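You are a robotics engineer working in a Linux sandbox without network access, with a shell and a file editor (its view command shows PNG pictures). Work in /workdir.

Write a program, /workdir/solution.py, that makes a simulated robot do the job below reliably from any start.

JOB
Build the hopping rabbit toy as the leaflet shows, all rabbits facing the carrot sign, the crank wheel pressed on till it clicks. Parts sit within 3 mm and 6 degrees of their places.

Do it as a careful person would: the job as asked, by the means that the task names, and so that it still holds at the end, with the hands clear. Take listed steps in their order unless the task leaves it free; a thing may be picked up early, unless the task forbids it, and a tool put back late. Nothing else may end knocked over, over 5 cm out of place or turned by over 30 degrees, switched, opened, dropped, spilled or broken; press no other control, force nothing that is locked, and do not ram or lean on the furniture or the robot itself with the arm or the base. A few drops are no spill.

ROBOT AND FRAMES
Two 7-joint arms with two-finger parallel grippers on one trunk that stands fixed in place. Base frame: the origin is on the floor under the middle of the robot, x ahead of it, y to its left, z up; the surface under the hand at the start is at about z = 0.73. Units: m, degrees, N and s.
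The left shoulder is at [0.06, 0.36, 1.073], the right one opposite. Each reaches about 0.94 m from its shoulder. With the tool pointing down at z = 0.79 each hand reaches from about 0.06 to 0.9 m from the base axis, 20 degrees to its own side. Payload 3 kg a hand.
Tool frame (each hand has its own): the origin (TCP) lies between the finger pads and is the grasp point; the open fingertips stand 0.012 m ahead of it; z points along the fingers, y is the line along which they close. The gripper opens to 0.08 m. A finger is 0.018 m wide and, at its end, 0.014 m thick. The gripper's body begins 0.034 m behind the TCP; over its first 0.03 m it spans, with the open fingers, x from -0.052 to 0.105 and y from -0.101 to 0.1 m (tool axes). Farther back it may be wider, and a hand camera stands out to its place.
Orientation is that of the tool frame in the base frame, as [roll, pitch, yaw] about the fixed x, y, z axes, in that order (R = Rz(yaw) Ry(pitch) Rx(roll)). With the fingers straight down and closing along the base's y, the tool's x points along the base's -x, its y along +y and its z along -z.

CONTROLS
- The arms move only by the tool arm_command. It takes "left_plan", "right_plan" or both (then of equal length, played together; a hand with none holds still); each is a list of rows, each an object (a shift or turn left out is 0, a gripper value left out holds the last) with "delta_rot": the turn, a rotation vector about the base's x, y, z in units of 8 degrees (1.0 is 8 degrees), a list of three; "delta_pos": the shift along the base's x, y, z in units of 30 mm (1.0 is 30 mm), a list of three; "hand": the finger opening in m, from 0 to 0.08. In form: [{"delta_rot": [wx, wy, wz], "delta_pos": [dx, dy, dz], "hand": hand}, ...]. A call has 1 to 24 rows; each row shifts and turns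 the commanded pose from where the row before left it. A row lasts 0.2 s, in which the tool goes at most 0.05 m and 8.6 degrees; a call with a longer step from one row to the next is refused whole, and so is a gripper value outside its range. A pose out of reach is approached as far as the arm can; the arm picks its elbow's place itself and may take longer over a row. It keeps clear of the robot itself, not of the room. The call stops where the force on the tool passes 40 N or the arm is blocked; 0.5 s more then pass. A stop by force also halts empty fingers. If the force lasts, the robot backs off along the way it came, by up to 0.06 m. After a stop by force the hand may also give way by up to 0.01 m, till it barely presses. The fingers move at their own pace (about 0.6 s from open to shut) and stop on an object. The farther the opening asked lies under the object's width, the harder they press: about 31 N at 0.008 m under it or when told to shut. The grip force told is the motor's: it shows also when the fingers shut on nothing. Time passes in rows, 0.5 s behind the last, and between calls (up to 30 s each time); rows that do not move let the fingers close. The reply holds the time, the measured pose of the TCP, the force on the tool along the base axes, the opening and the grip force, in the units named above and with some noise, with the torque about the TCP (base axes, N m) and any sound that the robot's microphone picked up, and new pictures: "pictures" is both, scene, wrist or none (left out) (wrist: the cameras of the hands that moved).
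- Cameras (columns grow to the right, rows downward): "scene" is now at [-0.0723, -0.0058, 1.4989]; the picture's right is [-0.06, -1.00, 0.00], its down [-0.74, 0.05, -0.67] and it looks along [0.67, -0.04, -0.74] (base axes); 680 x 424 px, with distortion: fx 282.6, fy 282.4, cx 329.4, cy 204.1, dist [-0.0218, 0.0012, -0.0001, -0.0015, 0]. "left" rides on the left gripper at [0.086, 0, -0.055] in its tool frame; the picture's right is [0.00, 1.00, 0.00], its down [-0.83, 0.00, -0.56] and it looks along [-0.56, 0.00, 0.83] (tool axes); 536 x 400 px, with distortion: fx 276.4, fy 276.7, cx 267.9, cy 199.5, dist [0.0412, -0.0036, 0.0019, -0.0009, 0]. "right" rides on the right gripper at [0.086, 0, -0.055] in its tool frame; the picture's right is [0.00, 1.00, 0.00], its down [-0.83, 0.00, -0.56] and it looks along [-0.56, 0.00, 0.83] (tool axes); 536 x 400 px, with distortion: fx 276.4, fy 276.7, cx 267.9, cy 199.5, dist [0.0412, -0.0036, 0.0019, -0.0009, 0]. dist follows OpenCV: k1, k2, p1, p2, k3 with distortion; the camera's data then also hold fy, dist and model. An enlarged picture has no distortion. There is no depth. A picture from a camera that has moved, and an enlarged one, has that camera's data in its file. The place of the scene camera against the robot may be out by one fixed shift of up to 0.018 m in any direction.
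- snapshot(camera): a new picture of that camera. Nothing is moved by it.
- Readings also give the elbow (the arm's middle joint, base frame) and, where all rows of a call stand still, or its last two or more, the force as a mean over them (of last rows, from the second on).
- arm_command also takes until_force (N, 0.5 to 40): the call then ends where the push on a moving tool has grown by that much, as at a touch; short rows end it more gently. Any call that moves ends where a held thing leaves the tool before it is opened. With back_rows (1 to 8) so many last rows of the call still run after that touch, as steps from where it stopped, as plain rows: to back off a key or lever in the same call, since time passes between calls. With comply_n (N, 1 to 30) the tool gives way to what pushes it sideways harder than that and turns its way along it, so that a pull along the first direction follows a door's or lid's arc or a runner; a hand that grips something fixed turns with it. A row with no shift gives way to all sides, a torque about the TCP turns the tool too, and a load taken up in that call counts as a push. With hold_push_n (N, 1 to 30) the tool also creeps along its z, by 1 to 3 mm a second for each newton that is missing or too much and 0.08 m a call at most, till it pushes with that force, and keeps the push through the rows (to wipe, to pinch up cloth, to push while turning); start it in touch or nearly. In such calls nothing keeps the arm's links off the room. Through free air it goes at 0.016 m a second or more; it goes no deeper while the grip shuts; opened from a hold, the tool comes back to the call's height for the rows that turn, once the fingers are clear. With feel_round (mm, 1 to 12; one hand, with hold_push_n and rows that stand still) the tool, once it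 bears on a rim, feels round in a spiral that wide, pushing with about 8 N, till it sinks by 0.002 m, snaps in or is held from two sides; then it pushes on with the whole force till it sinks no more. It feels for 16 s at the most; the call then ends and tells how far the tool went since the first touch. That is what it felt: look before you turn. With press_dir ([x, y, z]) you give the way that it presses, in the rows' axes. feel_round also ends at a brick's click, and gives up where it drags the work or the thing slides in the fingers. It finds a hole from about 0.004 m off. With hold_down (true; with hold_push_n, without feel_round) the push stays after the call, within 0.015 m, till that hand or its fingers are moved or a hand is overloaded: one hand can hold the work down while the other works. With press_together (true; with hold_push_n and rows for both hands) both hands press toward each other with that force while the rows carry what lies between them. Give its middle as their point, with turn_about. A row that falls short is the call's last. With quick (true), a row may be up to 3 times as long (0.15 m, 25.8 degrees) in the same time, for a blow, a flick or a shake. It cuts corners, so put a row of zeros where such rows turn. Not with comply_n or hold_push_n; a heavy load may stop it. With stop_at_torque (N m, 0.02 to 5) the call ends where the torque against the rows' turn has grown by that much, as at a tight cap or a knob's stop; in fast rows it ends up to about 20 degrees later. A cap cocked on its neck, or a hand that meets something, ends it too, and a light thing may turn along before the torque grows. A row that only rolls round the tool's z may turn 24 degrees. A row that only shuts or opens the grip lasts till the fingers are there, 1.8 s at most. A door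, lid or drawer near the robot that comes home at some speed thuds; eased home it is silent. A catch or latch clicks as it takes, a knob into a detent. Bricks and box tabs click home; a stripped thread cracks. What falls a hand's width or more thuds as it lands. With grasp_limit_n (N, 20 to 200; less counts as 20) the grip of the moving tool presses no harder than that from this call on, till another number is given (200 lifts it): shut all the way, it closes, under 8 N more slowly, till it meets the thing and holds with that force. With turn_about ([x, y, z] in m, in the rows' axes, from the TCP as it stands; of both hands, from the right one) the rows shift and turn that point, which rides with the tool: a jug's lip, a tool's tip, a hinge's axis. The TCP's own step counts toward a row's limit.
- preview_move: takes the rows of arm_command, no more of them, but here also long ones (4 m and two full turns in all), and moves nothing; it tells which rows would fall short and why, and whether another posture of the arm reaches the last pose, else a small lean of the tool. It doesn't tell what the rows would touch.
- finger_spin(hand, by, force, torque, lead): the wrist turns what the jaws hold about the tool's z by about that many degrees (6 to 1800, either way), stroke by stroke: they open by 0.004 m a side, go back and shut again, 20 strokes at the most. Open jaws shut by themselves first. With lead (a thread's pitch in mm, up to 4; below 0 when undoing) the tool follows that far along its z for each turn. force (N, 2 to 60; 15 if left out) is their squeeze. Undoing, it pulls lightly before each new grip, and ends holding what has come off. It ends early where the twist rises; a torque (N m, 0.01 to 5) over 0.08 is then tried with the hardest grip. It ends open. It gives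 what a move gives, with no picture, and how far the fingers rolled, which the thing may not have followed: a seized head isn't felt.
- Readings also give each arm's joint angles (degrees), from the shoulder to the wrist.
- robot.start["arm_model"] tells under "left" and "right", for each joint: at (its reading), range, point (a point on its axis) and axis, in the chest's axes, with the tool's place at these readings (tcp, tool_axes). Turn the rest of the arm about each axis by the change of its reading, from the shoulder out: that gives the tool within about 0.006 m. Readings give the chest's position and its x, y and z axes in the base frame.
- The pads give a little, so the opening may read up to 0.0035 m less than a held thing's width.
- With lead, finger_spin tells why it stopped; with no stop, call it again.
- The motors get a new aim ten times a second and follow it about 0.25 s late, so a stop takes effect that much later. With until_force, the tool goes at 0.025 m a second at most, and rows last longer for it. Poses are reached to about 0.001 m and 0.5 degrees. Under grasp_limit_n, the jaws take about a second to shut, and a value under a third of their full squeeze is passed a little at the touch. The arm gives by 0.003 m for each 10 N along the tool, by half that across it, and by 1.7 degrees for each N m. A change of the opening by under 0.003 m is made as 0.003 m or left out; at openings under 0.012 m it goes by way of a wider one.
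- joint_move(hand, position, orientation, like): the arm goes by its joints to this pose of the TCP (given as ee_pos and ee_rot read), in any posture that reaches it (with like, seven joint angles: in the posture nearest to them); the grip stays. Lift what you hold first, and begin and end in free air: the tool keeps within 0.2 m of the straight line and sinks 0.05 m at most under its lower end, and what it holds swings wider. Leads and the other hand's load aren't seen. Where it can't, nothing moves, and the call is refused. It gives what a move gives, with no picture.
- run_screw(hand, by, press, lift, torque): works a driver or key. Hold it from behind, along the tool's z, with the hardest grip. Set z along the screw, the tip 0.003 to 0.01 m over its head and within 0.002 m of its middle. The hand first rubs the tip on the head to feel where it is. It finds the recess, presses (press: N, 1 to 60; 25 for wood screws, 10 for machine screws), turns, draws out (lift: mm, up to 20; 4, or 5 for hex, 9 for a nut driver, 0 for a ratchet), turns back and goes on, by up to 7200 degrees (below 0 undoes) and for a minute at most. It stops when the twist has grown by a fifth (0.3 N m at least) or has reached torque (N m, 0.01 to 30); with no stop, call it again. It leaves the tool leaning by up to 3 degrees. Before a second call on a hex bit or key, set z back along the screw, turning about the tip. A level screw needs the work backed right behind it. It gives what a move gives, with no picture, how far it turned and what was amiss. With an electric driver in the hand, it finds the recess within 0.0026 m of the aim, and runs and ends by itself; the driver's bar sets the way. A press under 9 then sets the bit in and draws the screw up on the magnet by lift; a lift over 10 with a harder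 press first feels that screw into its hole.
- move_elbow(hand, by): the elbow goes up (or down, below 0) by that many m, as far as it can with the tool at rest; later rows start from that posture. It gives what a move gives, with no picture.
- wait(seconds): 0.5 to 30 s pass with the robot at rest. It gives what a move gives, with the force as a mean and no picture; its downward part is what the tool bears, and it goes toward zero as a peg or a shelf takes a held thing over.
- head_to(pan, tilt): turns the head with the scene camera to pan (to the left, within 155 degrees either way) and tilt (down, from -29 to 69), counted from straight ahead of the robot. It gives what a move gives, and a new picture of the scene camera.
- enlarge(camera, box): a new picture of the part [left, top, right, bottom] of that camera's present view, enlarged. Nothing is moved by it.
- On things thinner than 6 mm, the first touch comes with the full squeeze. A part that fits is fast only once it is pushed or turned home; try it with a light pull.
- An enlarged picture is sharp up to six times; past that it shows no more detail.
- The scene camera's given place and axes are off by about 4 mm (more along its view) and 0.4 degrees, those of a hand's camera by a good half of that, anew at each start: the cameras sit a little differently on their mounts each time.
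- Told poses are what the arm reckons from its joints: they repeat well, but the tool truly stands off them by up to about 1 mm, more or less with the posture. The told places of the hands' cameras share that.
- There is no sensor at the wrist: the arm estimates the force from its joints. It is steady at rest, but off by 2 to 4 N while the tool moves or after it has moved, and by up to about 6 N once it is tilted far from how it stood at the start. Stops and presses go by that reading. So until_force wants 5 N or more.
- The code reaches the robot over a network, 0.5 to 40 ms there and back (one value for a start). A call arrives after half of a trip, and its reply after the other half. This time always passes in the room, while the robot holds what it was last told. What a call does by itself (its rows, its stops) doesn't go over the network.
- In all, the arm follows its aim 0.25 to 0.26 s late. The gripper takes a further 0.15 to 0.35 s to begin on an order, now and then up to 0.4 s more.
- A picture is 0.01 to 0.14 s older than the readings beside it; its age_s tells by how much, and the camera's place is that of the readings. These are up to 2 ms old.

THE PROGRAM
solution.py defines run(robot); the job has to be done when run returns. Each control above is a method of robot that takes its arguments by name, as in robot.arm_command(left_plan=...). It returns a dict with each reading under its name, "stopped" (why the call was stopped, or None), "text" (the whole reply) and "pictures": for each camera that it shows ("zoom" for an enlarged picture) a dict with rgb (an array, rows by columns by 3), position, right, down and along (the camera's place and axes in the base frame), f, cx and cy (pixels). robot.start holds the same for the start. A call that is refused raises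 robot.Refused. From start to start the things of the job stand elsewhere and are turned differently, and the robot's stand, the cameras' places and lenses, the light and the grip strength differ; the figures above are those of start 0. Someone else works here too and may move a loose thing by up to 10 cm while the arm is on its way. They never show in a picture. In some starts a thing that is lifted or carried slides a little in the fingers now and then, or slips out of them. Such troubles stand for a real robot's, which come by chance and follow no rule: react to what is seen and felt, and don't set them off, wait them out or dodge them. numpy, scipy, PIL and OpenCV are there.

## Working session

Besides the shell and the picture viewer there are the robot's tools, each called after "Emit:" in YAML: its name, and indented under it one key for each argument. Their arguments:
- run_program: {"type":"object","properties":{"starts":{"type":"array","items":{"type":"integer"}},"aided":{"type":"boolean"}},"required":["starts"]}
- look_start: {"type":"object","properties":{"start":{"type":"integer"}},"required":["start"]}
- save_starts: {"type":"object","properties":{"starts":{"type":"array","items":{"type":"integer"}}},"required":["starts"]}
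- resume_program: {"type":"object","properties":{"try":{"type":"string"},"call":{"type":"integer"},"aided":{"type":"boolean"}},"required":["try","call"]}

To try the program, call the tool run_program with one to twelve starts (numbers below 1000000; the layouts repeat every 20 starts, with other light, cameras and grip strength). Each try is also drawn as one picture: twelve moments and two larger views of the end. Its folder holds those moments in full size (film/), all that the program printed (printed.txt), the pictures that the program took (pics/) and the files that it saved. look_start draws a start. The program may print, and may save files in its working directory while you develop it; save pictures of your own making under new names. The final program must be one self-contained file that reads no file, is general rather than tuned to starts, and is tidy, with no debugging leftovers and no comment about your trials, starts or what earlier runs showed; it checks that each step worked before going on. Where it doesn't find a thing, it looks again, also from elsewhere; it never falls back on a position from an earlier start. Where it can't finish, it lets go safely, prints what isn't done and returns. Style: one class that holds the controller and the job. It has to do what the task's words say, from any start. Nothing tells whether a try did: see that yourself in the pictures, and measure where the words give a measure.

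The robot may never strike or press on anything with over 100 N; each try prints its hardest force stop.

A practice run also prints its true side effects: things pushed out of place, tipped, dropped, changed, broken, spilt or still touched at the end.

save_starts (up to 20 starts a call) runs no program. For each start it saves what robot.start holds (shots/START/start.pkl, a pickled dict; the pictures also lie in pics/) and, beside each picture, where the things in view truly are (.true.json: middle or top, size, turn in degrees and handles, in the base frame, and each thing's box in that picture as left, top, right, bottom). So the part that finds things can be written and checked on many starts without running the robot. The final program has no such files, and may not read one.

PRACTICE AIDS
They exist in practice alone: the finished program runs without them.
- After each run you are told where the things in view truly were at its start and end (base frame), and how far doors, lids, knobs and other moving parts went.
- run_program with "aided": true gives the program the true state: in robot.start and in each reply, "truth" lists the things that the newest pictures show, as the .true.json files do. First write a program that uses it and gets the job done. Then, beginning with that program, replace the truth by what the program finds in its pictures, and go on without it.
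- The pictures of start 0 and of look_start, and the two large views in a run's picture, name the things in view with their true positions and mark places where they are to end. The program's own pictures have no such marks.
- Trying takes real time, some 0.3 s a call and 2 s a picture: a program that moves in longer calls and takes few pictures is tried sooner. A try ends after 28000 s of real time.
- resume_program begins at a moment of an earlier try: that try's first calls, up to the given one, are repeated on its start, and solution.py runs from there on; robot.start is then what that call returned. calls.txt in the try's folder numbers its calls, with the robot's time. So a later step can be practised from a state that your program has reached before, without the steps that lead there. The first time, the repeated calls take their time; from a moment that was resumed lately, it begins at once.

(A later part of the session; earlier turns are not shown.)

```bash
cd /workdir && sed -n 1,470p src/40_job.py
```

```text
# ---------------------------------------------------------------- controller and job

# The tool's pose is meant on the part, a place's pose on its parent.
Hold = namedtuple("Hold", "name side tool width")
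Place = namedtuple("Place", "parent pose depth")


class Setback(Exception):
    """A step did not work."""


class ToyBuilder:
    OTHER = {"left": "right", "right": "left"}
    OUTWARD = {"left": 1, "right": -1}
    FAST, SLOW, CREEP = 45.0, 10.0, 2.0
    TOUCH = 12.0
    CLEARANCE = 40.0
    MAT_HEIGHT = 750.0
    ATTEMPTS = 12
    SEARCH = (0, 0, 0.3, -0.3, 0.6, -0.6, 0, 0.9, -0.9, 0.3, -0.3, 1.2, -1.2)

    NEARBY = Leeway((4, 4, 2, 0.3, 0.3, 1.5), (3, 1.2, 0.6), 15, 4)
    MOVED = Leeway((4, 4, 0.3, 0.1, 0.1, 1.5), (6, 3, 1.2), 120, 30)
    IN_FINGERS = Leeway((2, 0.3, 2, 0.7, 2, 0.7), (2.5, 1, 0.4), 40, 40, ALONG_Y)
    ANYHOW = Leeway((8, 8, 8, 12, 12, 12), (6, 3, 1.5, 0.8))
    CAMERA_ERROR = Leeway((3, 3, 3, 0.3, 0.2, 0.3), (5, 2.5, 1))

    def __init__(self, robot):
        self.robot = robot
        self.now = robot.start
        self.mount = {side: inverse(self.tool(side)) @ told_camera(robot.start["pictures"][side]) for side in self.OTHER}
        self.shoulder = {side: 1000 * np.add(robot.start["chest position"], robot.start["arm_model"][side]["point"][0])
                         for side in self.OTHER}
        self.goal = {side: self.tool(side) for side in self.OTHER}
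        self.exits = {}
        self.head = None
        self.watch = None
        self.hold = None
        self.clicked = False
        self.shapes, self.homes = dict(SHAPES), dict(HOMES)
        self.at = {}
        self.built = ["plinth"]

    # ------------------------------------------------------------ readings and moves

    def tool(self, side):
        pose = shift(*np.multiply(self.now[side + "_ee_pos"], 1000))
        pose[:3, :3] = Rotation.from_euler("xyz", self.now[side + "_ee_rot"], degrees=True).as_matrix()
        return pose

    def gap(self, side):
        return 1000 * self.now[side + "_finger_gap"]

    def holds(self, side):
        return self.hold is not None and self.hold.side == side

    def origin(self, side):
        """The pose that the next rows count from: the last goal, unless the tool is far from it."""
        lag = offset(self.tool(side), self.goal[side])
        return self.goal[side] @ step(lag * (1.0 if np.abs(lag).max() > 1.0 else 0.3))

    def rows(self, side, path, pace, start=None):
        here = self.origin(side) if start is None else start
        self.goal[side] = path[-1]
        return [row for leg in zip([here, *path], path) for row in rows_between(*leg, pace, 8)]

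    def play(self, plans, **options):
        """Runs the rows of one hand or both; tells why they were stopped, if they were."""
        length = max(len(rows) for rows in plans.values())
        for first in range(0, length, 24):
            batch = {side + "_plan": (rows + [{}] * length)[first:min(first + 24, length)] for side, rows in plans.items()}
            self.now = self.robot.arm_command(**batch, **options)
            stopped = self.now["stopped"]
            self.clicked |= any(word in str(self.now.get("heard")) for word in ("snap", "click"))
            if stopped:
                self.now = self.robot.wait(seconds=0.5)
                self.goal = {side: self.tool(side) for side in self.OTHER}
            self.follow_hold()
            if stopped:
                return stopped
        return None

    def follow_hold(self):
        if self.hold:
            name, side, tool, width = self.hold
            self.at[name] = self.tool(side) @ inverse(tool)
            if self.gap(side) < 0.4 * width:
                self.hold = None
                self.goal = {side: self.tool(side) for side in self.OTHER}
                raise Setback(f"the {name} slipped out of the fingers")

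    def move(self, side, *path, pace=FAST, opening=None, rest=2, start=None, **options):
        rows = self.rows(side, path, pace, start) + [{}] * rest
        if opening is not None:
            rows[0] = {**rows[0], "hand": opening / 1000}
        stopped = self.play({side: rows}, **options)
        if stopped:
            raise Setback(f"the {side} arm was stopped: {stopped}")

    def nudge(self, side, way):
        """Shifts the commanded pose by just this much, wherever the tool has got to."""
        self.move(side, shift(*way) @ self.goal[side], pace=self.CREEP, rest=1, start=self.goal[side])

    def feel_down(self, side, way, pace=SLOW / 2):
        """Lowers the commanded pose by this much or till the hand touches; tells whether it did."""
        rows = self.rows(side, [raised(self.goal[side], -way)], pace, self.goal[side])
        return self.play({side: rows + [{}]}, until_force=self.TOUCH) is not None

    def set_opening(self, side, opening):
        for _ in range(3):
            if not self.play({side: [{"hand": opening / 1000}, {}]}):
                return
        raise Setback(f"the {side} fingers are held up")

    def leave(self, side, rest=0):
        """Takes the hand slowly out of the tight place that it is in, if any."""
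        if side in self.exits:
            self.move(side, shift(*self.exits.pop(side)) @ self.tool(side), pace=self.SLOW * 0.7, rest=rest)

    def rise_needed(self, side, start, goal):
        """How far the straight way between two poses must be lifted to clear everything."""
        points, carried = [HAND_UNDERSIDE, cube((0, 0, 5), np.array([9, self.gap(side) / 2 + 15, 6]))], None
        if self.holds(side):
            carried = self.hold.name
            part = carry(inverse(self.hold.tool), self.shapes[carried].corners)
            points += [part + (12 - self.CLEARANCE) * pose[2, :3] for pose in (start, goal)]
        spin = rotation_vector(goal @ inverse(start))
        swept = np.vstack([carry(shift(*(start + share * (goal - start))[:3, 3]) @ turn(*share * spin)
                                 @ shift(*-start[:3, 3]) @ start, np.vstack(points)) for share in np.linspace(0, 1, 40)])
        rise = self.MAT_HEIGHT + 25 - swept[:, 2].min()
        for name in set(self.at) - {carried}:
            corners = self.corners(name)
            over = ((swept > corners.min(0) - 20) & (swept < corners.max(0) + 20))[:, :2].all(1)
            if over.any():
                rise = max(rise, corners[:, 2].max() + 12 - swept[over, 2].min())
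        return max(rise, 0.0)

    def way(self, side, here, goal):
        """Up, across and down."""
        height = min(max(here[2, 3], goal[2, 3]), self.MAT_HEIGHT + 230)
        start, end = (raised(pose, max(height - pose[2, 3], 0)) for pose in (here, goal))
        stops = [start, end]
        if abs(heading(start @ aimed(0)) - heading(end @ aimed(0))) > 135:
            stops.insert(1, shift(*(start + end)[:3, 3] / 2) @ aimed(0))
        rise = max(self.rise_needed(side, *leg) for leg in zip(stops, stops[1:]))
        stops = [raised(pose, rise) for pose in stops]
        return [stops[0], *stops, stops[-1], goal]

    def travel(self, side, goal, **options):
        self.leave(side)
        self.unwind(side, 95)
        self.move(side, *self.way(side, self.tool(side), goal), **options)
        if np.abs(offset(self.tool(side), goal)).max() > 6:
            raise Setback(f"the {side} arm falls short")

    def unwind(self, side, limit):
        """Takes an arm whose upper link has twisted past the limit back to the posture that it began in."""
        angles = side + "_joint angles"
        if abs(self.now[angles][2]) > limit:
            self.move(side, *self.way(side, self.tool(side), self.parking(side)))
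            self.now = self.robot.move_elbow(hand=side, by=0.1)
            with suppress(self.robot.Refused):
                self.now = self.robot.joint_move(hand=side, position=self.now[side + "_ee_pos"],
                                                 orientation=self.now[side + "_ee_rot"], like=self.robot.start[angles])
            self.goal[side] = self.tool(side)

    def spare_spot(self, side):
        """A free spot of the table beside the mat."""
        return self.at["mat"] @ shift(-40, self.OUTWARD[side] * 490, TABLE_Z)

    def parking(self, side):
        """A pose high beside the mat, so far ahead that the upper arm stands about upright."""
        return shift(620, self.OUTWARD[side] * 490 + (self.at["mat"][1, 3] if self.at else 0), 1100) @ aimed(0)

    def park(self, side):
        """Takes the hand out of the way; with a part in it, it stays low over the table."""
        self.watch = None
        goal = self.spare_spot(side) @ shift(z=200) @ aimed(0) if self.holds(side) else self.parking(side)
        if np.linalg.norm(offset(self.tool(side), goal)) > 10:
            self.travel(side, goal, rest=0)
            self.unwind(side, 95 if self.holds(side) else 40)

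    def make_room(self, side):
        self.leave(side)
        self.park(self.OTHER[side])

    # ------------------------------------------------------------ where things are

    def corners(self, *names):
        return np.vstack([carry(self.at[name], self.shapes[name].corners) for name in names])

    def around(self, *names):
        """Everything but these things."""
        return [(self.shapes[name], pose) for name, pose in self.at.items() if name not in names]

    def obstacles(self, *names):
        return [(TABLE_AND_LEAFLET, self.at["mat"]), *self.around(*names)]

    def wrist(self, side, tool):
        """Where the arm's wrist is with the tool at this pose."""
        flange = tool[:3, 3] - 207 * tool[:3, 2]
        arm = self.shoulder[side] - flange
        return flange + 88 * unit(arm - tool[:3, 2] * (arm @ tool[:3, 2]))

    def hand(self, side, tool=None, gap=None):
        tool, gap = self.tool(side) if tool is None else tool, gap or self.gap(side)
        return [(HAND, tool), (fingers(gap), tool), (WRIST, shift(*self.wrist(side, tool)))]

    def seat(self, name):
        part = PARTS[name]
        pose = shift(*np.subtract(part.seat, PARTS[part.parent].seat if part.parent in PARTS else 0))
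        lift = 0.0
        if part.kind is RABBITS:
            x, y, z = carry(inverse(self.at["plinth"]), self.corners("cam shaft")).T
            lift = z[(abs(x) < 3) & (abs(y - part.seat[1]) < 10)].max(initial=part.seat[2]) - part.seat[2]
        return Place(part.parent, raised(pose, lift), part.depth - lift)

    def pose_of(self, place):
        return self.at[place.parent] @ place.pose

    def landmarks(self, place):
        """The things that a place is measured by."""
        if place.parent == "mat":
            return ["mat"]
        return [name for name in self.built if name.endswith(("deck", "guide"))] or self.built

    def sits_at(self, name, place, along=2.5):
        kind = PARTS[name].kind
        limits = 2.5, along, 9 if kind is RABBITS else 2.5, 5, 180 if kind.form == "round" else 5, 5
        return any((np.abs(offset(self.at[name] @ turn(z=twin), self.pose_of(place))) < limits).all() for twin in kind.twins)

    def unroll_shaft(self):
        """Takes the shaft's roll into its shape, since it may lie in the walls any way round."""
        pose = self.at["cam shaft"]
        roll = turn(y=np.degrees(np.arctan2(-pose[2, 0], pose[2, 2])))
        self.shapes["cam shaft"] = joined((self.shapes["cam shaft"], roll))
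        self.at["cam shaft"] = pose @ inverse(roll)

    # ------------------------------------------------------------ looking

    def look(self, side, *close_ups):
        """The hand camera's picture, and an enlarged one around each set of points."""
        tool = self.tool(side)
        camera, scene = tool @ self.mount[side], [(fingers(self.gap(side)), tool), *self.hand(self.OTHER[side])]
        views = [as_view(self.robot.snapshot(camera=side)["pictures"][side], camera, scene)]
        for points in close_ups:
            box = box_around(views[0], points)
            if box:
                views.append(as_view(self.robot.enlarge(camera=side, box=box)["pictures"]["zoom"], camera, scene))
        return views

    def look_from_head(self, points):
        """An enlarged picture of the head's camera around these points."""
        box = box_around(self.head, points, 8, 1 / 6)
        reply = self.robot.enlarge(camera="scene", box=box) if box else self.robot.snapshot(camera="scene")
        return as_view(reply["pictures"]["zoom" if box else "scene"], self.head.camera, self.hand("left") + self.hand("right"))

    def facing(self, side, target, yaw, lean, distance=330):
        """The tool's pose from which the hand's camera looks at the target."""
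        camera = aimed(yaw, lean) @ self.mount[side]
        return shift(*(target - camera[:3, 3] - distance * camera[:3, 2])) @ aimed(yaw, lean)

    def misplacement(self, names, views, leeway, frame=None, least=FOUND):
        """The move that takes these things, as one, to where the views show them; the leeway is the frame's."""
        frame = self.at[names[0]] if frame is None else frame
        thing = joined(*[(self.shapes[name], inverse(frame) @ self.at[name]) for name in names])
        found = find(thing, frame, views, self.around(*names), leeway)
        if found.match < least:
            raise Setback(f"the {names[0]} is not where it should be")
        return found.pose @ inverse(frame)

    def measure(self, names, views, leeway, along=(), **options):
        """Measures these things as one; some others may go along with them."""
        change = self.misplacement(names, views, leeway, **options)
        for name in {*names, *along}:
            self.at[name] = change @ self.at[name]

    def measure_place(self, place, views):
        along = () if place.parent == "mat" else self.built
        self.measure(self.landmarks(place), views, self.NEARBY, along, least=0.45)

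    def set_right(self, view, names, leeway=CAMERA_ERROR, **options):
        """The view with its camera moved so that it sees these things where they are known to be."""
        return view._replace(camera=inverse(self.misplacement(names, [view], leeway, **options)) @ view.camera)

    def post_watch(self, place):
        """Brings the free hand to where it sees the held part's face, which the holding hand sees edge on."""
        holder = self.hold.side
        side, across = self.OTHER[holder], heading(self.tool(holder) @ aimed(0)) + 90
        target = raised(self.pose_of(place), place.depth + 55)[:3, 3]
        posts = [self.facing(side, target, across + back + aside, 25) for back in (0, 180) for aside in (-30, 30)]
        crowd = self.obstacles() + [body for height in (0, -50) for body in self.hand(holder, raised(self.tool(holder), height))]
        for post in sorted(posts, key=lambda pose: np.linalg.norm(pose[:3, 3] - self.shoulder[side])):
            if self.strain(side, post, 0) < np.inf and not collide(self.hand(side, post @ shift(-20, 0, 20), 80), crowd):
                self.travel(side, post, opening=80)
                self.watch = side, place
                return

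    def watch_views(self, name):
        """The watching hand's close-up of the part and its place, if that hand is at its post."""
        if self.watch is None:
            return []
        side, place = self.watch
        mouth = raised(self.pose_of(place), place.depth)[:3, 3]
        view = self.look(side, np.vstack([self.corners(name), cube(mouth, np.array([45, 45, 10]))]))[-1]
        return [self.set_right(view, self.landmarks(place), frame=shift(*mouth))]

    def measure_held(self, views):
        name, side, before, _ = self.hold
        self.measure([name], self.watch_views(name) + views, self.IN_FINGERS, frame=self.tool(side))
        self.hold = self.hold._replace(tool=inverse(self.at[name]) @ self.tool(side))
        if np.abs(offset(self.hold.tool, before)).max() > 8:
            raise Setback(f"the {name} has slid in the fingers")

    def aim(self, place):
        """Measures the place and the held part in the same pictures."""
        views = self.look(self.hold.side, cube(raised(self.pose_of(place), place.depth + 10)[:3, 3], 30))
        self.measure_place(place, views)
        self.measure_held(views)

    def check(self, name, place, views, along=2.5):
        """Measures a part that should sit at this place."""
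        kind = PARTS[name].kind
        roll = 10 if kind.form == "round" else 1.5
        self.measure([name], views, Leeway((1.5, 2, 2, 1.5, roll, 1.5), (4, 2, 0.8), 14, 4 * roll, kind.shape.prisms[-1].frame))
        if not self.sits_at(name, place, along):
            raise Setback(f"the {name} does not sit right")
        if kind is SHAFTS:
            self.unroll_shaft()
        elif kind is not CRANKS:
            self.at[name] = self.pose_of(place)

    # ------------------------------------------------------------ finding the kit

    def calibrate(self, side):
        """Finds where the camera sits on the hand from its view of the open fingers."""
        tool, pads = self.tool(side), pad_edges(self.gap(side))
        halves = [carry(tool, pads.corners[pads.corners[:, 1] * sign > 0]) for sign in (1, -1)]
        views = [view._replace(scene=()) for view in self.look(side, *halves)]
        guesses = search(pads, [raised(tool, height) for height in (-4, -2, 0, 2, 4)], views[0], 8, grain=0.3)
        black = np.array([(9, sign * (self.gap(side) / 2 + 7.5), z) for sign in (1, -1) for z in (-2, 2, 6)])
        fits = [fit(pads, guess, views, (3, 3, 3, 0.25, 0.25, 0.25), spans=(1.5, 0.6, 0.25), prior=tool)
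                for guess in guesses]
        found = max(fits, key=lambda each: each.match - colour_at(views[0], carry(each.pose, black)).mean() / 200)
        if found.match > FOUND:
            self.mount[side] = inverse(found.pose) @ views[0].camera

    def survey(self, picture):
        """Finds the mat with the kit on it, first in the head's picture, then from both hands."""
        self.head = as_view(picture, told_camera(picture), self.hand("left") + self.hand("right"))
        rough, score = find_mat(self.head, self.MAT_HEIGHT)
        if score < 0.25:
            raise Setback("the mat is not in sight")
        seen = mat = levelled(fit(KIT, rough, [self.head], (20, 20, 1, 0.3, 0.3, 3), spans=(25, 12, 6)).pose)
        self.play({side: [{"hand": 0.08}] + self.rows(side, [mat @ shift(-60, sign * 200, 230) @ aimed(0)], self.FAST) + [{}] * 3
                   for side, sign in self.OUTWARD.items()})
        for side in self.OTHER:
            self.calibrate(side)
            views = self.look(side)
            guesses = search(KIT, [mat @ turn(z=yaw) for yaw in (-2, 0, 2)], views[0], 60, count=2, grain=0.8)
            found = best_fit(KIT, guesses, views, (5, 5, 5, 0.3, 0.3, 2), [(HOLDERS, mat)], (8, 4, 2, 1))
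            if found.match < 0.5:
                raise Setback("the kit is not on the mat")
            mat = levelled(found.pose)
        self.at = {name: mat @ shift(*home) for name, home in self.homes.items()}
        self.head = self.head._replace(camera=mat @ inverse(seen) @ self.head.camera)
        self.head = self.set_right(self.head, list(self.at), Leeway((25, 25, 25, 0.4, 0.4, 1), (16, 10, 6, 6)), least=0)
        self.tell_rabbits()

    def tell_rabbits(self):
        """Names the rabbits in the holders by their colours and sees which way each one faces."""
        tints = {"yellow rabbit": (0, 1, -1), "pink rabbit": (1, -1, 0), "white rabbit": (0, 0, 0)}
        view = self.look("left", self.corners(*tints))[-1]
        seen = []
        for name in tints:
            poses = [self.at[name], self.at[name] @ turn(z=180)]
            matches = [fit(RABBIT, pose, [view], (2, 2, 1, 1, 1, 2), self.around(name), (3, 1.2)).match for pose in poses]
            colour = np.median(colour_at(view, carry(self.at[name], cube((-2.5, 0, 78), np.array([0, 6, 5])))), 0)
            seen.append((colour / colour.sum(), poses[int(matches[1] > matches[0] + 0.15)], self.homes[name]))
        for name, tint in tints.items():
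            _, self.at[name], self.homes[name] = seen.pop(int(np.argmax([entry[0] @ tint for entry in seen])))

    def find_kit(self):
        pan, tilt_down = self.robot.start["head pan, tilt"]
        picture = self.robot.start["pictures"]["scene"]
        for aside in (0, 25, -25, 50, -50, 0):
            try:
                return self.survey(picture)
            except Setback as trouble:
                print(f"{trouble}; looking again")
            for side in self.OTHER:
                self.park(side)
            picture = self.robot.head_to(pan=pan + aside, tilt=tilt_down)["pictures"]["scene"]
        raise Setback("the kit was not found")

    # ------------------------------------------------------------ finding things again

    def look_over(self, side, tool):
        self.make_room(side)
        self.travel(side, tool, opening=80)

    def nearer_hand(self, point):
        return "left" if carry(inverse(self.at["mat"]), point)[1] > 0 else "right"

    def resurvey(self, name):
        """Measures the mat and the toy anew with a free hand, since both lie loose."""
        side = self.OTHER[self.hold.side] if self.hold else self.nearer_hand(self.at[name][:3, 3])
        self.look_over(side, self.facing(side, self.at["plinth"][:3, 3], -20 * self.OUTWARD[side], 0, 380))
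        views = self.look(side, self.corners(*self.built))
        self.measure(["mat", *[other for other in PARTS if other not in (name, *self.built)]], views[:1], self.MOVED, least=0.45)
        self.measure(self.built, views, self.MOVED, least=0.45)

    def lookouts(self, *targets):
        """Hands and their poses for looking at the targets, first from the front, then from the side."""
        for yaw, target in product((-25, 35, -85), targets):
            side = self.nearer_hand(target)
            tool = self.facing(side, target, yaw * self.OUTWARD[side], 0, 350)
            if self.strain(side, tool, 0) < np.inf:
                yield side, tool

    def overview(self, side, name, *close_ups):
        """The hand's pictures, with the camera set right by the things other than this part."""
        views = self.look(side, *close_ups)
        camera = self.set_right(views[0], [other for other in self.at if other != name], least=0).camera
        return [view._replace(camera=camera) for view in views]

    def sightings(self, name, side, likely):
        """Where the hand's camera may be seeing the part, the best first: lying anywhere, or near a likely pose."""
        thing, others, view = self.shapes[name], self.obstacles(name), self.overview(side, name)[0]
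        middle, radius = bounding_ball(thing)
        spots = odd_spots(view, self.at["mat"], others, radius)
        groups = [tipped(thing, pose) for pose in likely]
        groups += [lying(thing, PARTS[name].kind.rests, spot, view.camera[:3, 3]) for spot in spots]
        found = []
        for guesses in groups:
            centre = carry(guesses[0], middle)
            if in_frame(view, project(view, centre)[0], 0) and all(share < 0.55 for share, *_ in found):
                close_up = self.look(side, cube(centre, 0.8 * radius + 15))[-1]._replace(camera=view.camera)
                poses = search(thing, guesses, close_up, radius / 2 + 15, count=8, grain=np.clip(radius / 50, 0.7, 1.5), known=others)
                poses = [fit(thing, pose, [close_up], self.ANYHOW.spread, others, self.ANYHOW.spans).pose for pose in poses + guesses[:1]]
                shares = evidence(thing, poses, close_up, others)
                found.append((shares.max(), poses[shares.argmax()], close_up))
        return sorted((entry for entry in found if entry[0] > 0.25), key=lambda entry: -entry[0])

    def confirm(self, name, pose, first):
        """Fits the part to a first view and to one from elsewhere; tells how well they bear it out."""
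        thing, others = self.shapes[name], self.obstacles(name)
        corners = carry(pose, thing.corners)
        sight = unit(corners.mean(0) - first.camera[:3, 3])

        def worth(lookout):
            eye = (lookout[1] @ self.mount[lookout[0]])[:3, 3]
            return in_sight(corners, eye, others).mean() * min(np.linalg.norm(np.cross(eye - corners.mean(0), sight)), 180)

        side, tool = max(self.lookouts(corners.mean(0)), key=worth, default=(None, None))
        if side is None:
            return Fit(pose, 0.0)
        self.look_over(side, tool)
        second = self.overview(side, name, np.vstack([corners + 25, corners - 25]))[-1]
        views = [coarse(view, corners.mean(0), 0.5) for view in (first, second)]
        poses = search(thing, [shift(*way * sight) @ pose for way in range(-45, 46, 2)], second, 2, count=4, known=others)
        poses = [fit(thing, each, views, self.ANYHOW.spread, others, self.ANYHOW.spans).pose for each in poses + [pose]]
        shares = np.sqrt(np.prod([evidence(thing, poses, view, others) for view in views], 0))
        return Fit(poses[shares.argmax()], shares.max())

    def locate(self, name):
        """Seeks a part that may have fallen or been moved."""
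        likely = [self.at[name], self.pose_of(self.seat(name)), self.at["mat"] @ shift(*self.homes[name])]
        targets = [(likely[0] + likely[2])[:3, 3] / 2, *[self.spare_spot(side)[:3, 3] for side in self.OTHER]]
```

```bash
cd /workdir && sed -n 471,901p src/40_job.py
```

```text
        for side, tool in self.lookouts(*[np.r_[target[:2], self.MAT_HEIGHT] for target in targets]):
            self.look_over(side, tool)
            for _, pose, view in self.sightings(name, side, likely)[:3]:
                found = self.confirm(name, pose, view)
                if found.match > 0.4:
                    self.at[name] = found.pose
                    if name == "cam shaft":
                        self.unroll_shaft()
                    return
        raise Setback(f"the {name} was not found")

    # ------------------------------------------------------------ choosing how to take a part

    def strain(self, side, tool, rise):
        """How awkward a pose of the tool and the rise from it are for the arm."""
        lean, yaw = tilt(tool @ aimed(0)), abs(heading(tool @ aimed(0)))
        if lean > 61 or yaw > 135:
            return np.inf
        spare = 719 - max(np.linalg.norm(self.wrist(side, raised(tool, height)) - self.shoulder[side]) for height in (0, rise))
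        return np.inf if spare < 2 else lean + yaw / 10 + 20 * max(12 - spare, 0)

    def opening(self, hold):
        return min(hold.width + 18, 80)

    def has_room(self, hold, pose):
        """Whether the hand can come to the part at this pose, close on it and leave it."""
        tool, part = pose @ hold.tool, [(self.shapes[hold.name], pose)]
        return not (collide(self.hand(hold.side, tool, hold.width + 3), part) or any(
            collide(self.hand(hold.side, backed(tool, way), self.opening(hold)), self.obstacles(hold.name) + part)
            for way in (0, 15, 35)))

    def strain_at(self, hold, place):
        if place.parent == "cam shaft":
            usual = next(self.usual_holds(hold.name, None))[1]
            if hold.side != usual.side or np.abs(offset(hold.tool, usual.tool)).max() > 8:
                return np.inf
        return self.strain(hold.side, self.pose_of(place) @ hold.tool, place.depth + self.CLEARANCE)

    def suits(self, hold, place):
        return self.strain_at(hold, place) < np.inf and self.has_room(hold, self.pose_of(place))

    def usual_holds(self, name, _):
        kind = PARTS[name].kind
        for order, grip in enumerate(kind.grips):
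            for lean in range(grip.leans[0], grip.leans[1] + 1, 5):
                tool = shift(*grip.point) @ shift(z=lean / 10) @ aimed(grip.yaw, lean) @ shift(z=-GROOVE)
                yield 12 * order, Hold(name, grip.side, tool, kind.width)

    def all_holds(self, name, pose):
        """The usual holds, and pinches from every side with the fingertips more or less far past their point."""
        yield from self.usual_holds(name, pose)
        for pinch, flip, angle in product(PARTS[name].kind.pinches, (0, 180), np.arange(0, 360, 7.5)):
            tool = pose @ shift(*pinch.point) @ aimed(pinch.yaw + flip, angle) @ shift(z=-GROOVE)
            if tool[2, 2] < -0.45:
                for side, bite in product(self.OTHER, (7, 4, 1.7)):
                    way = 10 * abs(tool[2, 0]) - 7 * tool[2, 2] - bite
                    yield 60 - 5 * bite, Hold(name, side, inverse(pose) @ backed(tool, way), pinch.width)

    def options(self, holds, name, pose, place):
        """The holds that take the part from this pose to the place, easiest first, each with the part's pose."""
        options = []
        for twin in PARTS[name].kind.twins:
            start = pose @ turn(z=twin)
            for cost, hold in holds(name, start):
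                cost += self.strain(hold.side, start @ hold.tool, 60) + bool(twin)
                if cost < np.inf:
                    options.append((cost + self.strain_at(hold, place), hold, start))
        return ((hold, start) for cost, hold, start in sorted(options, key=lambda option: option[0])
                if cost < np.inf and self.has_room(hold, start) and self.has_room(hold, self.pose_of(place)))

    def can_follow(self, hold, *poses):
        """Whether the arm's joints let it take the part through these poses."""
        path = [self.tool(hold.side)]
        for pose in poses:
            path += self.way(hold.side, path[-1], pose @ hold.tool)
        rows = [row for leg in zip(path, path[1:]) for row in rows_between(*leg, 1000, 180)]
        return f"{hold.side} hand would fall short" not in self.robot.preview_move(**{hold.side + "_plan": rows})

    def places(self, name):
        """The part's seat, then the places where it can be put down to be taken anew."""
        kind = PARTS[name].kind
        seats = [name] + [other for other in PARTS if PARTS[other].kind is kind and other not in (name, *self.built)]
        spots = [inverse(self.at["mat"]) @ self.spare_spot(side) for side in self.OTHER]
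        return [*map(self.seat, seats), Place("mat", shift(*self.homes[name]), kind.sunk),
                *[Place("mat", resting(self.shapes[name], spot @ turn(z=yaw) @ turn(*rest), TABLE_Z), 0)
                  for rest in kind.rests[:1 if kind.form == "flat" else 3] for spot in spots for yaw in range(0, 360, 45)]]

    def plan(self, name):
        """A hold on the part, and its seat or a place from which another hold gets it there."""
        places, pose = self.places(name), squared(self.at[name])
        for holds in (self.usual_holds, self.all_holds):
            unusual = holds == self.all_holds
            for side in self.OTHER if unusual else ():
                self.park(side)
            for place in places:
                option = next((option for option in islice(self.options(holds, name, pose, place), 8)
                               if not unusual or self.can_follow(*option, self.pose_of(place))), None)
                if option and (place is places[0] or any(self.options(holds, name, self.pose_of(place), places[0]))):
                    hold, self.at[name] = option
                    return hold, place
        raise Setback(f"no hand can take the {name} from where it is")

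    # ------------------------------------------------------------ handling parts

    def pick(self, hold):
        name, side = hold.name, hold.side

        def grasp():
            return squared(self.at[name]) @ hold.tool

        self.make_room(side)
        self.travel(side, backed(grasp(), 45), opening=self.opening(hold))
        self.measure([name], self.look(side, self.corners(name)), self.NEARBY)
        self.exits[side] = (backed(grasp(), 45) - grasp())[:3, 3]
        self.move(side, backed(grasp(), 35), grasp(), pace=self.SLOW, until_force=self.TOUCH)
        self.measure([name], self.look(side, self.corners(name)), Leeway((1, 1, 1, 0.3, 0.3, 1), (2, 0.8)), least=0.45)
        if np.abs(offset(grasp(), self.tool(side))[:3]).max() > 1.0:
            self.move(side, grasp())
        self.set_opening(side, 0)
        if not max(0.4 * hold.width, hold.width - 5) < self.gap(side) < hold.width + 3:
            self.set_opening(side, self.opening(hold))
            raise Setback(f"the fingers did not close on the {name}")
        self.hold = hold
        self.exits[side] = 0, 0, 32

    def release(self):
        hold, self.hold = self.hold, None
        tool = self.tool(hold.side)
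        self.exits[hold.side] = (backed(tool, 40) - tool)[:3, 3]
        self.set_opening(hold.side, self.opening(hold))
        self.leave(hold.side, rest=2)

    def release_at(self, place):
        name, side = self.hold.name, self.hold.side
        self.release()
        views = self.look(side, self.corners(name))
        self.check(name, place, self.watch_views(name) + views)

    def lay_aside(self):
        """Puts the held part on the table by touch, however it hangs in the fingers."""
        side = self.hold.side
        self.park(side)
        self.feel_down(side, self.tool(side)[2, 3] - self.spare_spot(side)[2, 3] - 14)
        self.release()

    def carry_to(self, pose):
        self.make_room(self.hold.side)
        self.travel(self.hold.side, pose @ self.hold.tool)

    def bring(self, *poses, pace=SLOW / 2, **options):
        self.move(self.hold.side, *[pose @ self.hold.tool for pose in poses], pace=pace, **options)

    def line_up(self, pose, point):
        """Brings a point of the held part right over its place in this pose; bobbing keeps the joints from sticking."""
        for bob in (1.5, -1.5) * 5:
            miss = (carry(pose, point) - carry(self.at[self.hold.name], point)) * [1, 1, 0]
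            if (np.abs(miss @ pose[:3, :2]) < PARTS[self.hold.name].kind.within).all():
                return
            self.nudge(self.hold.side, 0.55 * miss + [0, 0, bob])

    def peck(self, pose, point, depth):
        """From over its place, lowers a point of the held part to this depth under the pose; backs off if it does not go in."""
        name, side, point = self.hold.name, self.hold.side, np.array(point, float)
        self.bring(raised(pose, 2), pace=self.CREEP)
        self.line_up(pose, point)
        way = (carry(self.at[name], point) - carry(pose, point))[2] + depth
        self.nudge(side, (0, 0, -way))
        self.measure_held(self.look(side))
        miss = carry(self.at[name], point) - carry(pose, point)
        if miss[2] < -depth / 2 and np.abs(np.r_[miss[:2], offset(self.at[name], pose)[3:]]).max() < 2.5:
            return True
        self.nudge(side, (0, 0, max(way, 2 - miss[2])))
        return False

    def insert(self, place):
        name, side = self.hold.name, self.hold.side
        kind = PARTS[name].kind
        tight = np.eye(3)[int(kind.within[0] >= kind.within[1])]
        self.carry_to(raised(self.pose_of(place), place.depth + self.CLEARANCE))
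        if kind.form == "flat":
            self.post_watch(place)
        self.aim(place)
        self.exits[side] = 0, 0, place.depth + 10
        self.bring(raised(self.pose_of(place), place.depth + 4), until_force=self.TOUCH)
        for aside in self.SEARCH:
            self.aim(place)
            if self.peck(raised(self.pose_of(place), place.depth) @ shift(*aside * tight), (0, 0, 0), 4):
                break
        else:
            raise Setback(f"the {name} does not go in")
        bottom = self.pose_of(place)[2, 3]
        if not self.feel_down(side, self.at[name][2, 3] - bottom - 3):
            self.feel_down(side, self.at[name][2, 3] - bottom + (-1.5 if kind is RABBITS else 1.5), self.CREEP)
        if self.at[name][2, 3] > bottom + (12 if kind is RABBITS else 4):
            raise Setback(f"the {name} is held up on its way in")
        self.release_at(place)

    def set_down(self, place):
        side = self.hold.side
        self.carry_to(raised(self.pose_of(place), self.CLEARANCE))
        self.measure_held(self.look(side))
        self.exits[side] = 0, 0, self.CLEARANCE
        self.bring(raised(self.pose_of(place), 10), until_force=self.TOUCH)
        self.feel_down(side, 11.5, self.CREEP)
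        self.release_at(place)

    # ------------------------------------------------------------ the crank wheel

    def push_on_brace(self):
        return float(np.dot(self.now["left_force"], self.at["cam shaft"][:3, 1]))

    def brace_shaft(self):
        """Sets the left fingers astride the shaft, behind the middle cam; tells the idle reading of the push on them."""
        def fork(back):
            return levelled(self.at["cam shaft"]) @ shift(0, CAM_Y[1] + 7.5 + back, -1) @ aimed(-90, 20) @ shift(9, 0, -10)

        self.travel("left", raised(fork(8), 45), opening=15)
        self.measure_place(self.seat("crank wheel"), self.look("left"))
        self.exits["left"] = 4 * self.at["cam shaft"][:3, 1] + [0, 0, 60]
        self.move("left", raised(fork(8), 35), fork(6), fork(0.5), pace=self.SLOW)
        return self.push_on_brace()

    def squeeze_hands(self, way):
        """Moves both hands by this much toward each other along the shaft."""
        along = self.at["cam shaft"][:3, 1]
        self.play({side: [{"delta_pos": list(-sign * way * along / 4 / 30)}] * 4 + [{}] for side, sign in self.OUTWARD.items()})

    def fit_crank(self, place):
        def before(back, across=0.0, up=0.0):
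            return self.pose_of(place) @ shift(across, -back, up)

        self.clicked = False
        self.carry_to(before(55))
        idle = self.brace_shaft()
        for across, up in ((0, 0.2), (0, 1.3), (0, -1), (1.2, 0.2), (-1.2, 0.2)):
            self.measure_held(self.look("right", self.corners("crank wheel")))
            self.exits["right"] = -45 * self.at["cam shaft"][:3, 1]
            self.bring(before(21))
            views = self.look("right", cube(before(0)[:3, 3], 22))
            self.measure_held(views)
            self.measure(["right wall"], views, Leeway((2, 2, 2, 1, 0.1, 0.3), (4, 2, 0.8, 0.4)))
            self.at["cam shaft"][2, 3] = self.at["right wall"][2, 3] + PARTS["cam shaft"].seat[2] - PARTS["right wall"].seat[2]
            self.measure(["cam shaft"], views, Leeway((1, 2, 0.01, 0.01, 0.3, 0.2), (3, 1.2, 0.5)), least=0.45)
            self.bring(before(17, across, up), before(5, across, up), pace=self.CREEP)
            if self.push_on_brace() - idle < 3:
                break
            self.bring(before(55))
        else:
            raise Setback("the crank wheel does not go on")
        self.bring(before(0, 0, up), pace=self.CREEP)
        self.release()
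        self.check("crank wheel", place, self.look("right", self.corners("crank wheel")), along=10)
        self.press_crank(idle)

    def press_crank(self, idle):
        """Presses the wheel on with the shut right fingers against the bracing left ones, till it clicks."""
        place = self.seat("crank wheel")

        def presser(back):
            return levelled(self.pose_of(place)) @ shift(0, -17 - back, 0) @ aimed(-90, -15) @ shift(-9, 0, -10)

        self.travel("right", raised(presser(16), 40), opening=0)
        self.exits["right"] = [0, 0, 30] - 25 * self.at["cam shaft"][:3, 1]
        self.move("right", raised(presser(16), 10), presser(12), presser(0), pace=self.SLOW / 2)
        way = 0.0
        while not self.clicked and way < 22 and self.push_on_brace() - idle < 31:
            self.squeeze_hands(2.0)
            way += 2.0
        self.squeeze_hands(-way - 3)
        self.leave("left")
        self.leave("right")
        self.set_opening("right", 60)
        views = self.look("right", self.corners("crank wheel"))
        self.measure(["right wall"], views, self.NEARBY, self.built)
        self.check("crank wheel", place, views)
        if not self.clicked:
            raise Setback("the crank wheel did not click")
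        self.centre_handle()

    def centre_handle(self):
        """Turns the crank's handle straight down by closing the fingers loosely round it."""
        handle = levelled(self.pose_of(self.seat("crank wheel"))) @ shift(0, -31, -14)
        tool = handle @ aimed(-90, -15) @ shift(z=-7)
        if "deck" in self.built:
            tool = handle @ aimed(90, 35) @ shift(z=-7)
        back = shift(*-45 * tool[:3, 2])
        self.travel("right", back @ tool, opening=45)
        self.exits["right"] = back[:3, 3]
        self.move("right", tool, pace=self.SLOW, until_force=self.TOUCH)
        for opening in (25, 11, 45):
            self.set_opening("right", opening)
        self.at["crank wheel"] = levelled(self.at["crank wheel"])

    # ------------------------------------------------------------ the deck

    def tab_places(self):
        """How far the tabs of the left and the right wall stand to the left of their places, seen from the head."""
        view = self.look_from_head(carry(self.at["plinth"], np.array([(0, 130, 0), (0, -150, 0), (0, 0, 130)])))
        view = self.set_right(view, ["deck"])
        self.head = self.head._replace(camera=view.camera)
        self.measure(["plinth"], [view], Leeway((3, 3, 0.1, 0.05, 0.05, 1), (5, 2.5, 1), 15, 4), self.built)
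        places = []
        for name in ("left wall", "right wall"):
            self.at[name] = self.pose_of(self.seat(name))
            tab = carry(self.at[name], np.array([0, 0, 108]))
            change = self.misplacement([name], [view], Leeway((0.2, 0.3, 0.2, 2, 0.1, 0.1), (4, 2, 1)), least=0.5)
            places.append((carry(change, tab) - tab) @ self.at[name][:3, 1])
        return places

    def fit_deck(self, place):
        """Sets the deck aslant on the left wall's tabs, then on the right wall's, then lowers it."""
        def aslant(along, y, height):
            return self.pose_of(place) @ shift(0, along + y, height) @ turn(x=-2) @ shift(y=-y)

        side = self.hold.side
        self.carry_to(aslant(0, WALL_Y, place.depth + self.CLEARANCE))
        self.measure_held(self.look(side))
        self.exits[side] = 0, 0, place.depth + 15
        self.bring(aslant(0, WALL_Y, place.depth + 9), until_force=self.TOUCH)
        for end, y in enumerate((WALL_Y, -WALL_Y)):
            for aside in self.SEARCH:
                self.measure_held(self.look(side))
                along = self.tab_places()[end] + aside
                if self.peck(aslant(along, y, place.depth), (0, y, 0), 3.4):
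                    break
            else:
                raise Setback("the deck does not go on")
        self.bring(raised(self.pose_of(place), 5), raised(self.pose_of(place), -1.5), pace=self.CREEP)
        self.release_at(place)

    # ------------------------------------------------------------ the job

    def deliver(self, place):
        if place.depth == 0:
            self.set_down(place)
        elif place.parent == "cam shaft":
            self.fit_crank(place)
        elif self.hold.name == "deck":
            self.fit_deck(place)
        else:
            self.insert(place)

    def recover(self, name, place, failures):
        """Gets the hands clear and finds things again; gives the place to try next with a part still held."""
        for side in self.OTHER:
            self.leave(side)
        if self.hold and failures > 1:
            self.resurvey(name)
        if self.hold:
            places = [each for each in (place, *self.places(name)) if failures < 3 or each.parent == "mat"]
            place = next((each for each in places if failures < 5 and self.suits(self.hold, each)), None)
            if place:
                return place
            self.lay_aside()
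        self.resurvey(name)
        if name == "crank wheel" and self.clicked:
            self.at[name] = self.pose_of(self.seat(name))
        else:
            self.locate(name)
        return None

    def mount_part(self, name, failures=0):
        place = None
        for _ in range(self.ATTEMPTS):
            try:
                if failures:
                    place = self.recover(name, place, failures)
                if self.hold:
                    self.deliver(place)
                elif name == "crank wheel" and not self.clicked and self.sits_at(name, self.seat(name), along=10):
                    self.make_room("left")
                    self.press_crank(self.brace_shaft())
                elif not self.sits_at(name, self.seat(name)):
                    hold, place = self.plan(name)
                    self.pick(hold)
                    failures = 0
                    self.deliver(place)
                failures = 0
                if self.sits_at(name, self.seat(name)):
                    self.built.append(name)
                    return
            except (Setback, self.robot.Refused) as trouble:
                print(f"{trouble}; trying again")
                failures += 1
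        raise Setback(f"the {name} could not be put in its place")

    def inspect(self):
        """Looks the toy over. Figures that do not sit right no longer count as built; a turned crank is turned back."""
        self.look_over("right", self.facing("right", raised(self.at["plinth"], 90)[:3, 3], 40, 25))
        self.measure(self.built, self.look("right", self.corners(*self.built)), self.NEARBY, least=0.45)
        for name in [name for name in PARTS if name.endswith(("rabbit", "sign"))]:
            try:
                self.check(name, self.seat(name), self.look("right", self.corners(name))[-1:])
            except Setback as trouble:
                print(trouble)
                self.built.remove(name)
        self.check("crank wheel", self.seat("crank wheel"), self.look("right", self.corners("crank wheel"))[-1:])
        if abs(offset(self.at["crank wheel"], self.at["plinth"])[4]) > 5:
            self.centre_handle()

    def build(self):
        self.find_kit()
        for doubts in range(3):
            for name in PARTS:
                if name not in self.built:
                    self.mount_part(name, doubts)
            self.inspect()
            if len(self.built) > len(PARTS):
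                return

    def run(self):
        for stage in (self.build, self.finish):
            try:
                stage()
            except (Setback, self.robot.Refused) as trouble:
                print(trouble)
        missing = [name for name in PARTS if name not in self.built]
        print("Not done: " + ", ".join(missing) if missing else "The toy is built.")

    def finish(self):
        """Puts down what is still held and takes both hands clear."""
        for side in self.OTHER:
            self.leave(side)
        if self.hold:
            self.lay_aside()
        for side in self.OTHER:
            self.park(side)


def run(robot):
    ToyBuilder(robot).run()
```

```bash
cd /workdir && cat dev/hook.py && cat dev/x60.py && cat dev/lg
```

```text
# ================================================================ DEV HOOKS
import pickle, os, json, glob, time, traceback, builtins
np.set_printoptions(precision=2, suppress=True, linewidth=200)
LOG = open('log.txt', 'w')
def log(*a):
    builtins.print(*a, file=LOG, flush=True)
SAID = []
def print(*a):
    log('PRINT', *a)
    if str(a) not in SAID: SAID.append(str(a)); builtins.print(*[str(x)[:50] for x in a])
class Counting:
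    def __init__(s, r): s.r = r; s.n = 0; s.start = r.start; s.Refused = r.Refused; s.truth = r.start.get('truth'); s.clock = 0
    def __getattr__(s, k):
        f = getattr(s.r, k)
        def g(**kw):
            s.n += 1; r = f(**kw)
            if r.get('truth'): s.truth = r['truth']
            s.clock = r.get('clock', s.clock)
            extra = [l for l in r['text'].split('\n') if l.strip() and l.split(':')[0] not in r and 'picture' not in l and 'truth' not in l]
            if k == 'preview_move': log('   preview', r['text'][:150].replace('\n', ' | '))
            elif r.get('stopped') or extra or r.get('heard'): log('   !! call', s.n, k, r.get('stopped'), r.get('heard'), [e[:160] for e in extra])
            return r
        return g
def draw_items(view, items, others):
    im = np.clip(view.image[..., ::-1], 0, 255).astype('u1').copy()
    for t, p in items:
        pts, n = edge_points(t, p, view, others)
        if not len(pts): continue
        q, _ = project(view, carry(p, pts)); pl, st = edges_near(view, q, n, 3); ok = ((abs(pl) < 1.2) & (st > 0)).any(1)
        for a, o in zip(q, ok): cv2.circle(im, (int(a[0] * 16), int(a[1] * 16)), 14, (255, 255, 0) if o else (255, 0, 255), -1, cv2.LINE_AA, 4)
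    return cv2.resize(im, (536, 400)) if im.shape[1] > 600 else cv2.resize(im[::-1, ::-1], (536, 400))
_find, LAST = find, [None]
def find(thing, guess, views, others, leeway):
    LAST[0] = F = _find(thing, guess, views, others, leeway); LAST[1:] = [(thing, others)]; return F
class Dev(ToyBuilder):
    k = 0; fired = ()
    def dump(s, views, side):
        s.k += 1
        if SAVE: pickle.dump(dict(views=[(x.image.astype('u1'), x.camera, x.focal, x.centre, x.dist) for x in views], tool=s.tool(side if side != 'head' else 'left'), tools={h: s.tool(h) for h in s.OTHER}, gaps={h: s.gap(h) for h in s.OTHER}, gap=s.gap(side if side != 'head' else 'left'), side=side, at=dict(s.at), hold=s.hold and tuple(s.hold), built=list(s.built), truth=s.robot.truth), open('v%03d.pkl' % s.k, 'wb'))
    def look(s, side, *c):
        s.last = v = super().look(side, *c); s.dump(v, side); return v
    def look_from_head(s, *a, **kw):
        x = super().look_from_head(*a, **kw); s.dump([x], 'head'); return x
    def tab_places(s):
        r = super().tab_places(); log('  tabs', np.array(r)); return r
    def peck(s, *a):
        s.fault('peck'); r = super().peck(*a); log(' PECK', s.hold.name, r); return r
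    def squeeze_hands(s, w):
        super().squeeze_hands(w); log('  squeeze', w, s.now['left_force'], s.now['right_force'])
    def true_miss(s, name, pose):
        c = s.shapes[name].corners; c = carry(pose, c); mid = (c.min(0) + c.max(0)) / 2
        d = [mid - np.array(t['centre']) * 1000 for t in s.robot.truth or [] if name.split()[-1] in t['name'].split() and 'centre' in t]
        return min(d, key=np.linalg.norm).round(1) if d else None
    def misplacement(s, names, views, leeway, frame=None, **kw):
        fr = s.at[names[0]] if frame is None else frame; who = sys._getframe(1).f_code.co_name
        if who == 'measure': who = sys._getframe(2).f_code.co_name
        try: return super().misplacement(names, views, leeway, frame, **kw)
        finally:
            F, (th, others) = LAST; new = F.pose @ inverse(fr) @ s.at[names[0]]
            log('  v%03d c%d' % (s.k, s.robot.n), who, names[0], '+%d' % (len(names) - 1), 'moved', offset(F.pose, fr) if who == 'set_right' else offset(new, s.at[names[0]]), 'match %.2f' % F.match, 'true', None if who == 'set_right' else s.true_miss(names[0], new))
            if SAVE: cv2.imwrite('m%03d_%s_%s.jpg' % (s.k, who[-5:], names[0].replace(' ', '_')), np.hstack([draw_items(v, [(th, F.pose)], others) for v in views]))
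    def calibrate(s, side):
        m = s.mount[side]; super().calibrate(side); log('calib', side, offset(s.mount[side], m))
    def play(s, plans, **kw):
        try: return super().play(plans, **kw)
        finally:
            for side in plans:
                t = s.tool(side); rel = 'seat %s' % offset(s.at[s.hold.name], s.pose_of(s.seat(s.hold.name))) if s.holds(side) else 'at %s' % t[:3, 3].round()
                log('  move c%d t%.0f' % (s.robot.n, s.robot.clock), side[0], 'err', (t - s.goal[side])[:3, 3].round(1), 'F', s.now[side + '_force'], 'gap %.1f' % s.gap(side), rel, 'q', np.round(s.now[side + '_joint angles']).astype(int))
    def plan(s, name):
        t = time.time(); h, p = super().plan(name); a, b = s.at[name] @ h.tool @ aimed(0), s.pose_of(p) @ h.tool @ aimed(0)
        log(' PLAN', name, h.side, 'w', h.width, 'tcp', h.tool[:3, 3].round(1), 'lean/yaw %.0f %.0f -> %.0f %.0f' % (tilt(a), heading(a), tilt(b), heading(b)), 'to', p.parent, p.pose[:3, 3].round(), '%.1fs' % (time.time() - t)); return h, p
    def fault(s, stage):
        """FAULTS: {(part, stage): ('drop', share) | ('slide', dx, dz, turn)}"""
        key = (s.hold.name, stage) if s.hold else None
        if key in FAULTS and key not in s.fired:
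            s.fired = (*s.fired, key); f = FAULTS[key]; side = s.hold.side
            if f[0] == 'drop':
                if len(f) > 1: s.move(side, shift(*f[1]) @ s.tool(side) @ turn(*(f[2] if len(f) > 2 else (0, 0, 0))))
                log('FAULT', key, f); s.robot.arm_command(**{side + '_plan': [{'hand': min(0.08, s.hold.width / 1000 + 0.025)}, {}, {}]}); s.robot.arm_command(**{side + '_plan': [{'hand': 0}, {}]})
    def carry_to(s, pose):
        s.leave(s.hold.side); s.fault('lift'); key = (s.hold.name, 'way'); side = s.hold.side
        if key in FAULTS and key not in s.fired:
            s.make_room(side); rows = s.rows(side, s.way(side, s.tool(side), pose @ s.hold.tool), s.FAST); c = np.cumsum([np.linalg.norm(r['delta_pos']) for r in rows]); k = max(1, int(np.searchsorted(c, c[-1] * FAULTS[key][1])))
            s.fired = (*s.fired, key); log('FAULT', key, FAULTS[key], k, len(rows))
            rows[k - 1] = {**rows[k - 1], 'hand': min(0.08, s.hold.width / 1000 + 0.02)}; s.play({side: rows + [{}] * 3 + [{'hand': 0}] + [{}] * 4})
        super().carry_to(pose); s.fault('hover')
    def sightings(s, name, side, likely):
        t = time.time(); k = s.k + 1; r = super().sightings(name, side, likely)
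        log('  SIGHT v%03d' % k, name, side, '%.1fs' % (time.time() - t), *["%.2f %s" % (f, s.true_miss(name, p)) for f, p, v in r[:3]])
        if SAVE: pickle.dump(dict(name=name, likely=likely, shape=name == 'cam shaft' and tuple(s.shapes[name].corners)), open('v%03d_sight.pkl' % k, 'wb'))
        return r
    def overview(s, *a):
        s.over = super().overview(*a); return s.over
    def confirm(s, name, pose, first):
        F = super().confirm(name, pose, first); log('  CONFIRM v%03d' % s.k, name, 'match %.2f' % F.match, offset(F.pose, s.at['mat']), 'true', s.true_miss(name, F.pose))
        if SAVE: cv2.imwrite('m%03d_confi_%s.jpg' % (s.k, name.replace(' ', '_')), np.hstack([draw_items(v, [(s.shapes[name], F.pose)], s.around(name)) for v in (first, s.over[-1])]))
        return F
    def unwind(s, side, limit):
        q = s.now[side + '_joint angles']; super().unwind(side, limit)
        if abs(q[2]) > limit: log('UNWIND', side, limit, np.round(q), np.round(s.now[side + '_joint angles']))
    def pick(s, hold):
        key = (hold.name, 'grip')
        if key in FAULTS and key not in s.fired:
            s.fired = (*s.fired, key); dx, dz, a = FAULTS[key][1:]; log('FAULT', key, FAULTS[key])
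            super().pick(hold._replace(tool=hold.tool @ shift(dx, 0, dz) @ turn(y=a))); s.hold = hold
        else: super().pick(hold)
    def save_state(s):
        plain = lambda v: {k: plain(x) for k, x in v.items()} if isinstance(v, dict) else (type(v).__name__, [plain(x) for x in v]) if hasattr(v, '_fields') else [plain(x) for x in v] if isinstance(v, list) else ('tuple', [plain(x) for x in v]) if isinstance(v, tuple) else v
        d = {k: v for k, v in s.__dict__.items() if k not in ('robot', 'now', 'find_kit', 'last', 'over')}; d['head'] = s.head._replace(scene=())
        pickle.dump(plain(d), open('state_%d.pkl' % s.robot.n, 'wb'))
    def recover(s, name, place, failures):
        log('== RECOVER', name, failures, 'call', s.robot.n); s.save_state(); return super().recover(name, place, failures)
    def inspect(s):
        log('== INSPECT call', s.robot.n); s.save_state(); super().inspect(); log('crank roll', offset(s.at['crank wheel'], s.at['plinth'])[4])
    def mount_part(s, name, *a):
        log('== %s call %d t %.0f' % (name, s.robot.n, s.robot.clock)); s.save_state()
        if name == STOP: raise SystemExit
        super().mount_part(name, *a)
def unplain(v):
    if isinstance(v, dict): return {k: unplain(x) for k, x in v.items()}
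    if isinstance(v, list): return [unplain(x) for x in v]
    if isinstance(v, tuple): return tuple(unplain(x) for x in v[1]) if v[0] == 'tuple' else globals()[v[0]](*[unplain(x) for x in v[1]])
    return v
def run(robot):
    global FAULTS
    r = Counting(robot)
    if RESUME:
        d = Dev.__new__(Dev); d.__dict__.update(unplain(pickle.load(open(RESUME, 'rb')))); d.robot = r; d.now = robot.wait(seconds=0.5); d.find_kit = lambda: None
        r.n = int(RESUME.split('_')[-1][:-4]) + 1
    else: d = Dev(r)
    if callable(FAULTS): FAULTS = FAULTS(np.random.default_rng(int(robot.start['pictures']['scene']['rgb'].sum()))); log('FAULTS', FAULTS)
    try: MAIN(d)
    except SystemExit: pass
    except Exception as e:
        log(traceback.format_exc()); builtins.print('ENDED', repr(e))
    builtins.print('built', len(d.built), 'calls', r.n, 'clock', r.clock)
import sys
SAVE, STOP, RESUME, FAULTS, MAIN = True, None, None, {}, lambda d: d.run()
def FAULTS(rng):
    pick=[WHICH[i] for i in rng.choice(len(WHICH),COUNT,replace=False)]
    return {(n,'way'):('drop',float(rng.uniform(0.0,1.0))) for n in pick}
#!/bin/bash
grep -v '^  File\|^    \|^Traceback' /workdir/runs/$1/log.txt | sed 's/  */ /g; s/\[ /[/g; s/ \]/]/g' | cut -c1-${2:-170}
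```

```bash
cd /workdir && dev/lg runs/042_start2 170 2>/dev/null | head -90 || true; ls runs/042_start2 | head -50
```

```text
calls.txt
film
film.png
log.txt
m004_right_mat.jpg
m006_pick_right_wall.jpg
m007_pick_right_wall.jpg
m008_urvey_mat.jpg
m008_urvey_plinth.jpg
m009_right_mat.jpg
m014_confi_right_wall.jpg
m014_right_mat.jpg
m015_pick_right_wall.jpg
m016_pick_right_wall.jpg
pics
printed.txt
solution.py
state_11.pkl
state_21.pkl
state_52.pkl
state_55.pkl
state_56.pkl
state_57.pkl
state_58.pkl
state_59.pkl
state_60.pkl
state_61.pkl
state_62.pkl
state_63.pkl
v001.pkl
v002.pkl
v003.pkl
v004.pkl
v005.pkl
v006.pkl
v007.pkl
v008.pkl
v009.pkl
v009_sight.pkl
v010.pkl
v011.pkl
v012.pkl
v013.pkl
v014.pkl
v015.pkl
v016.pkl
```

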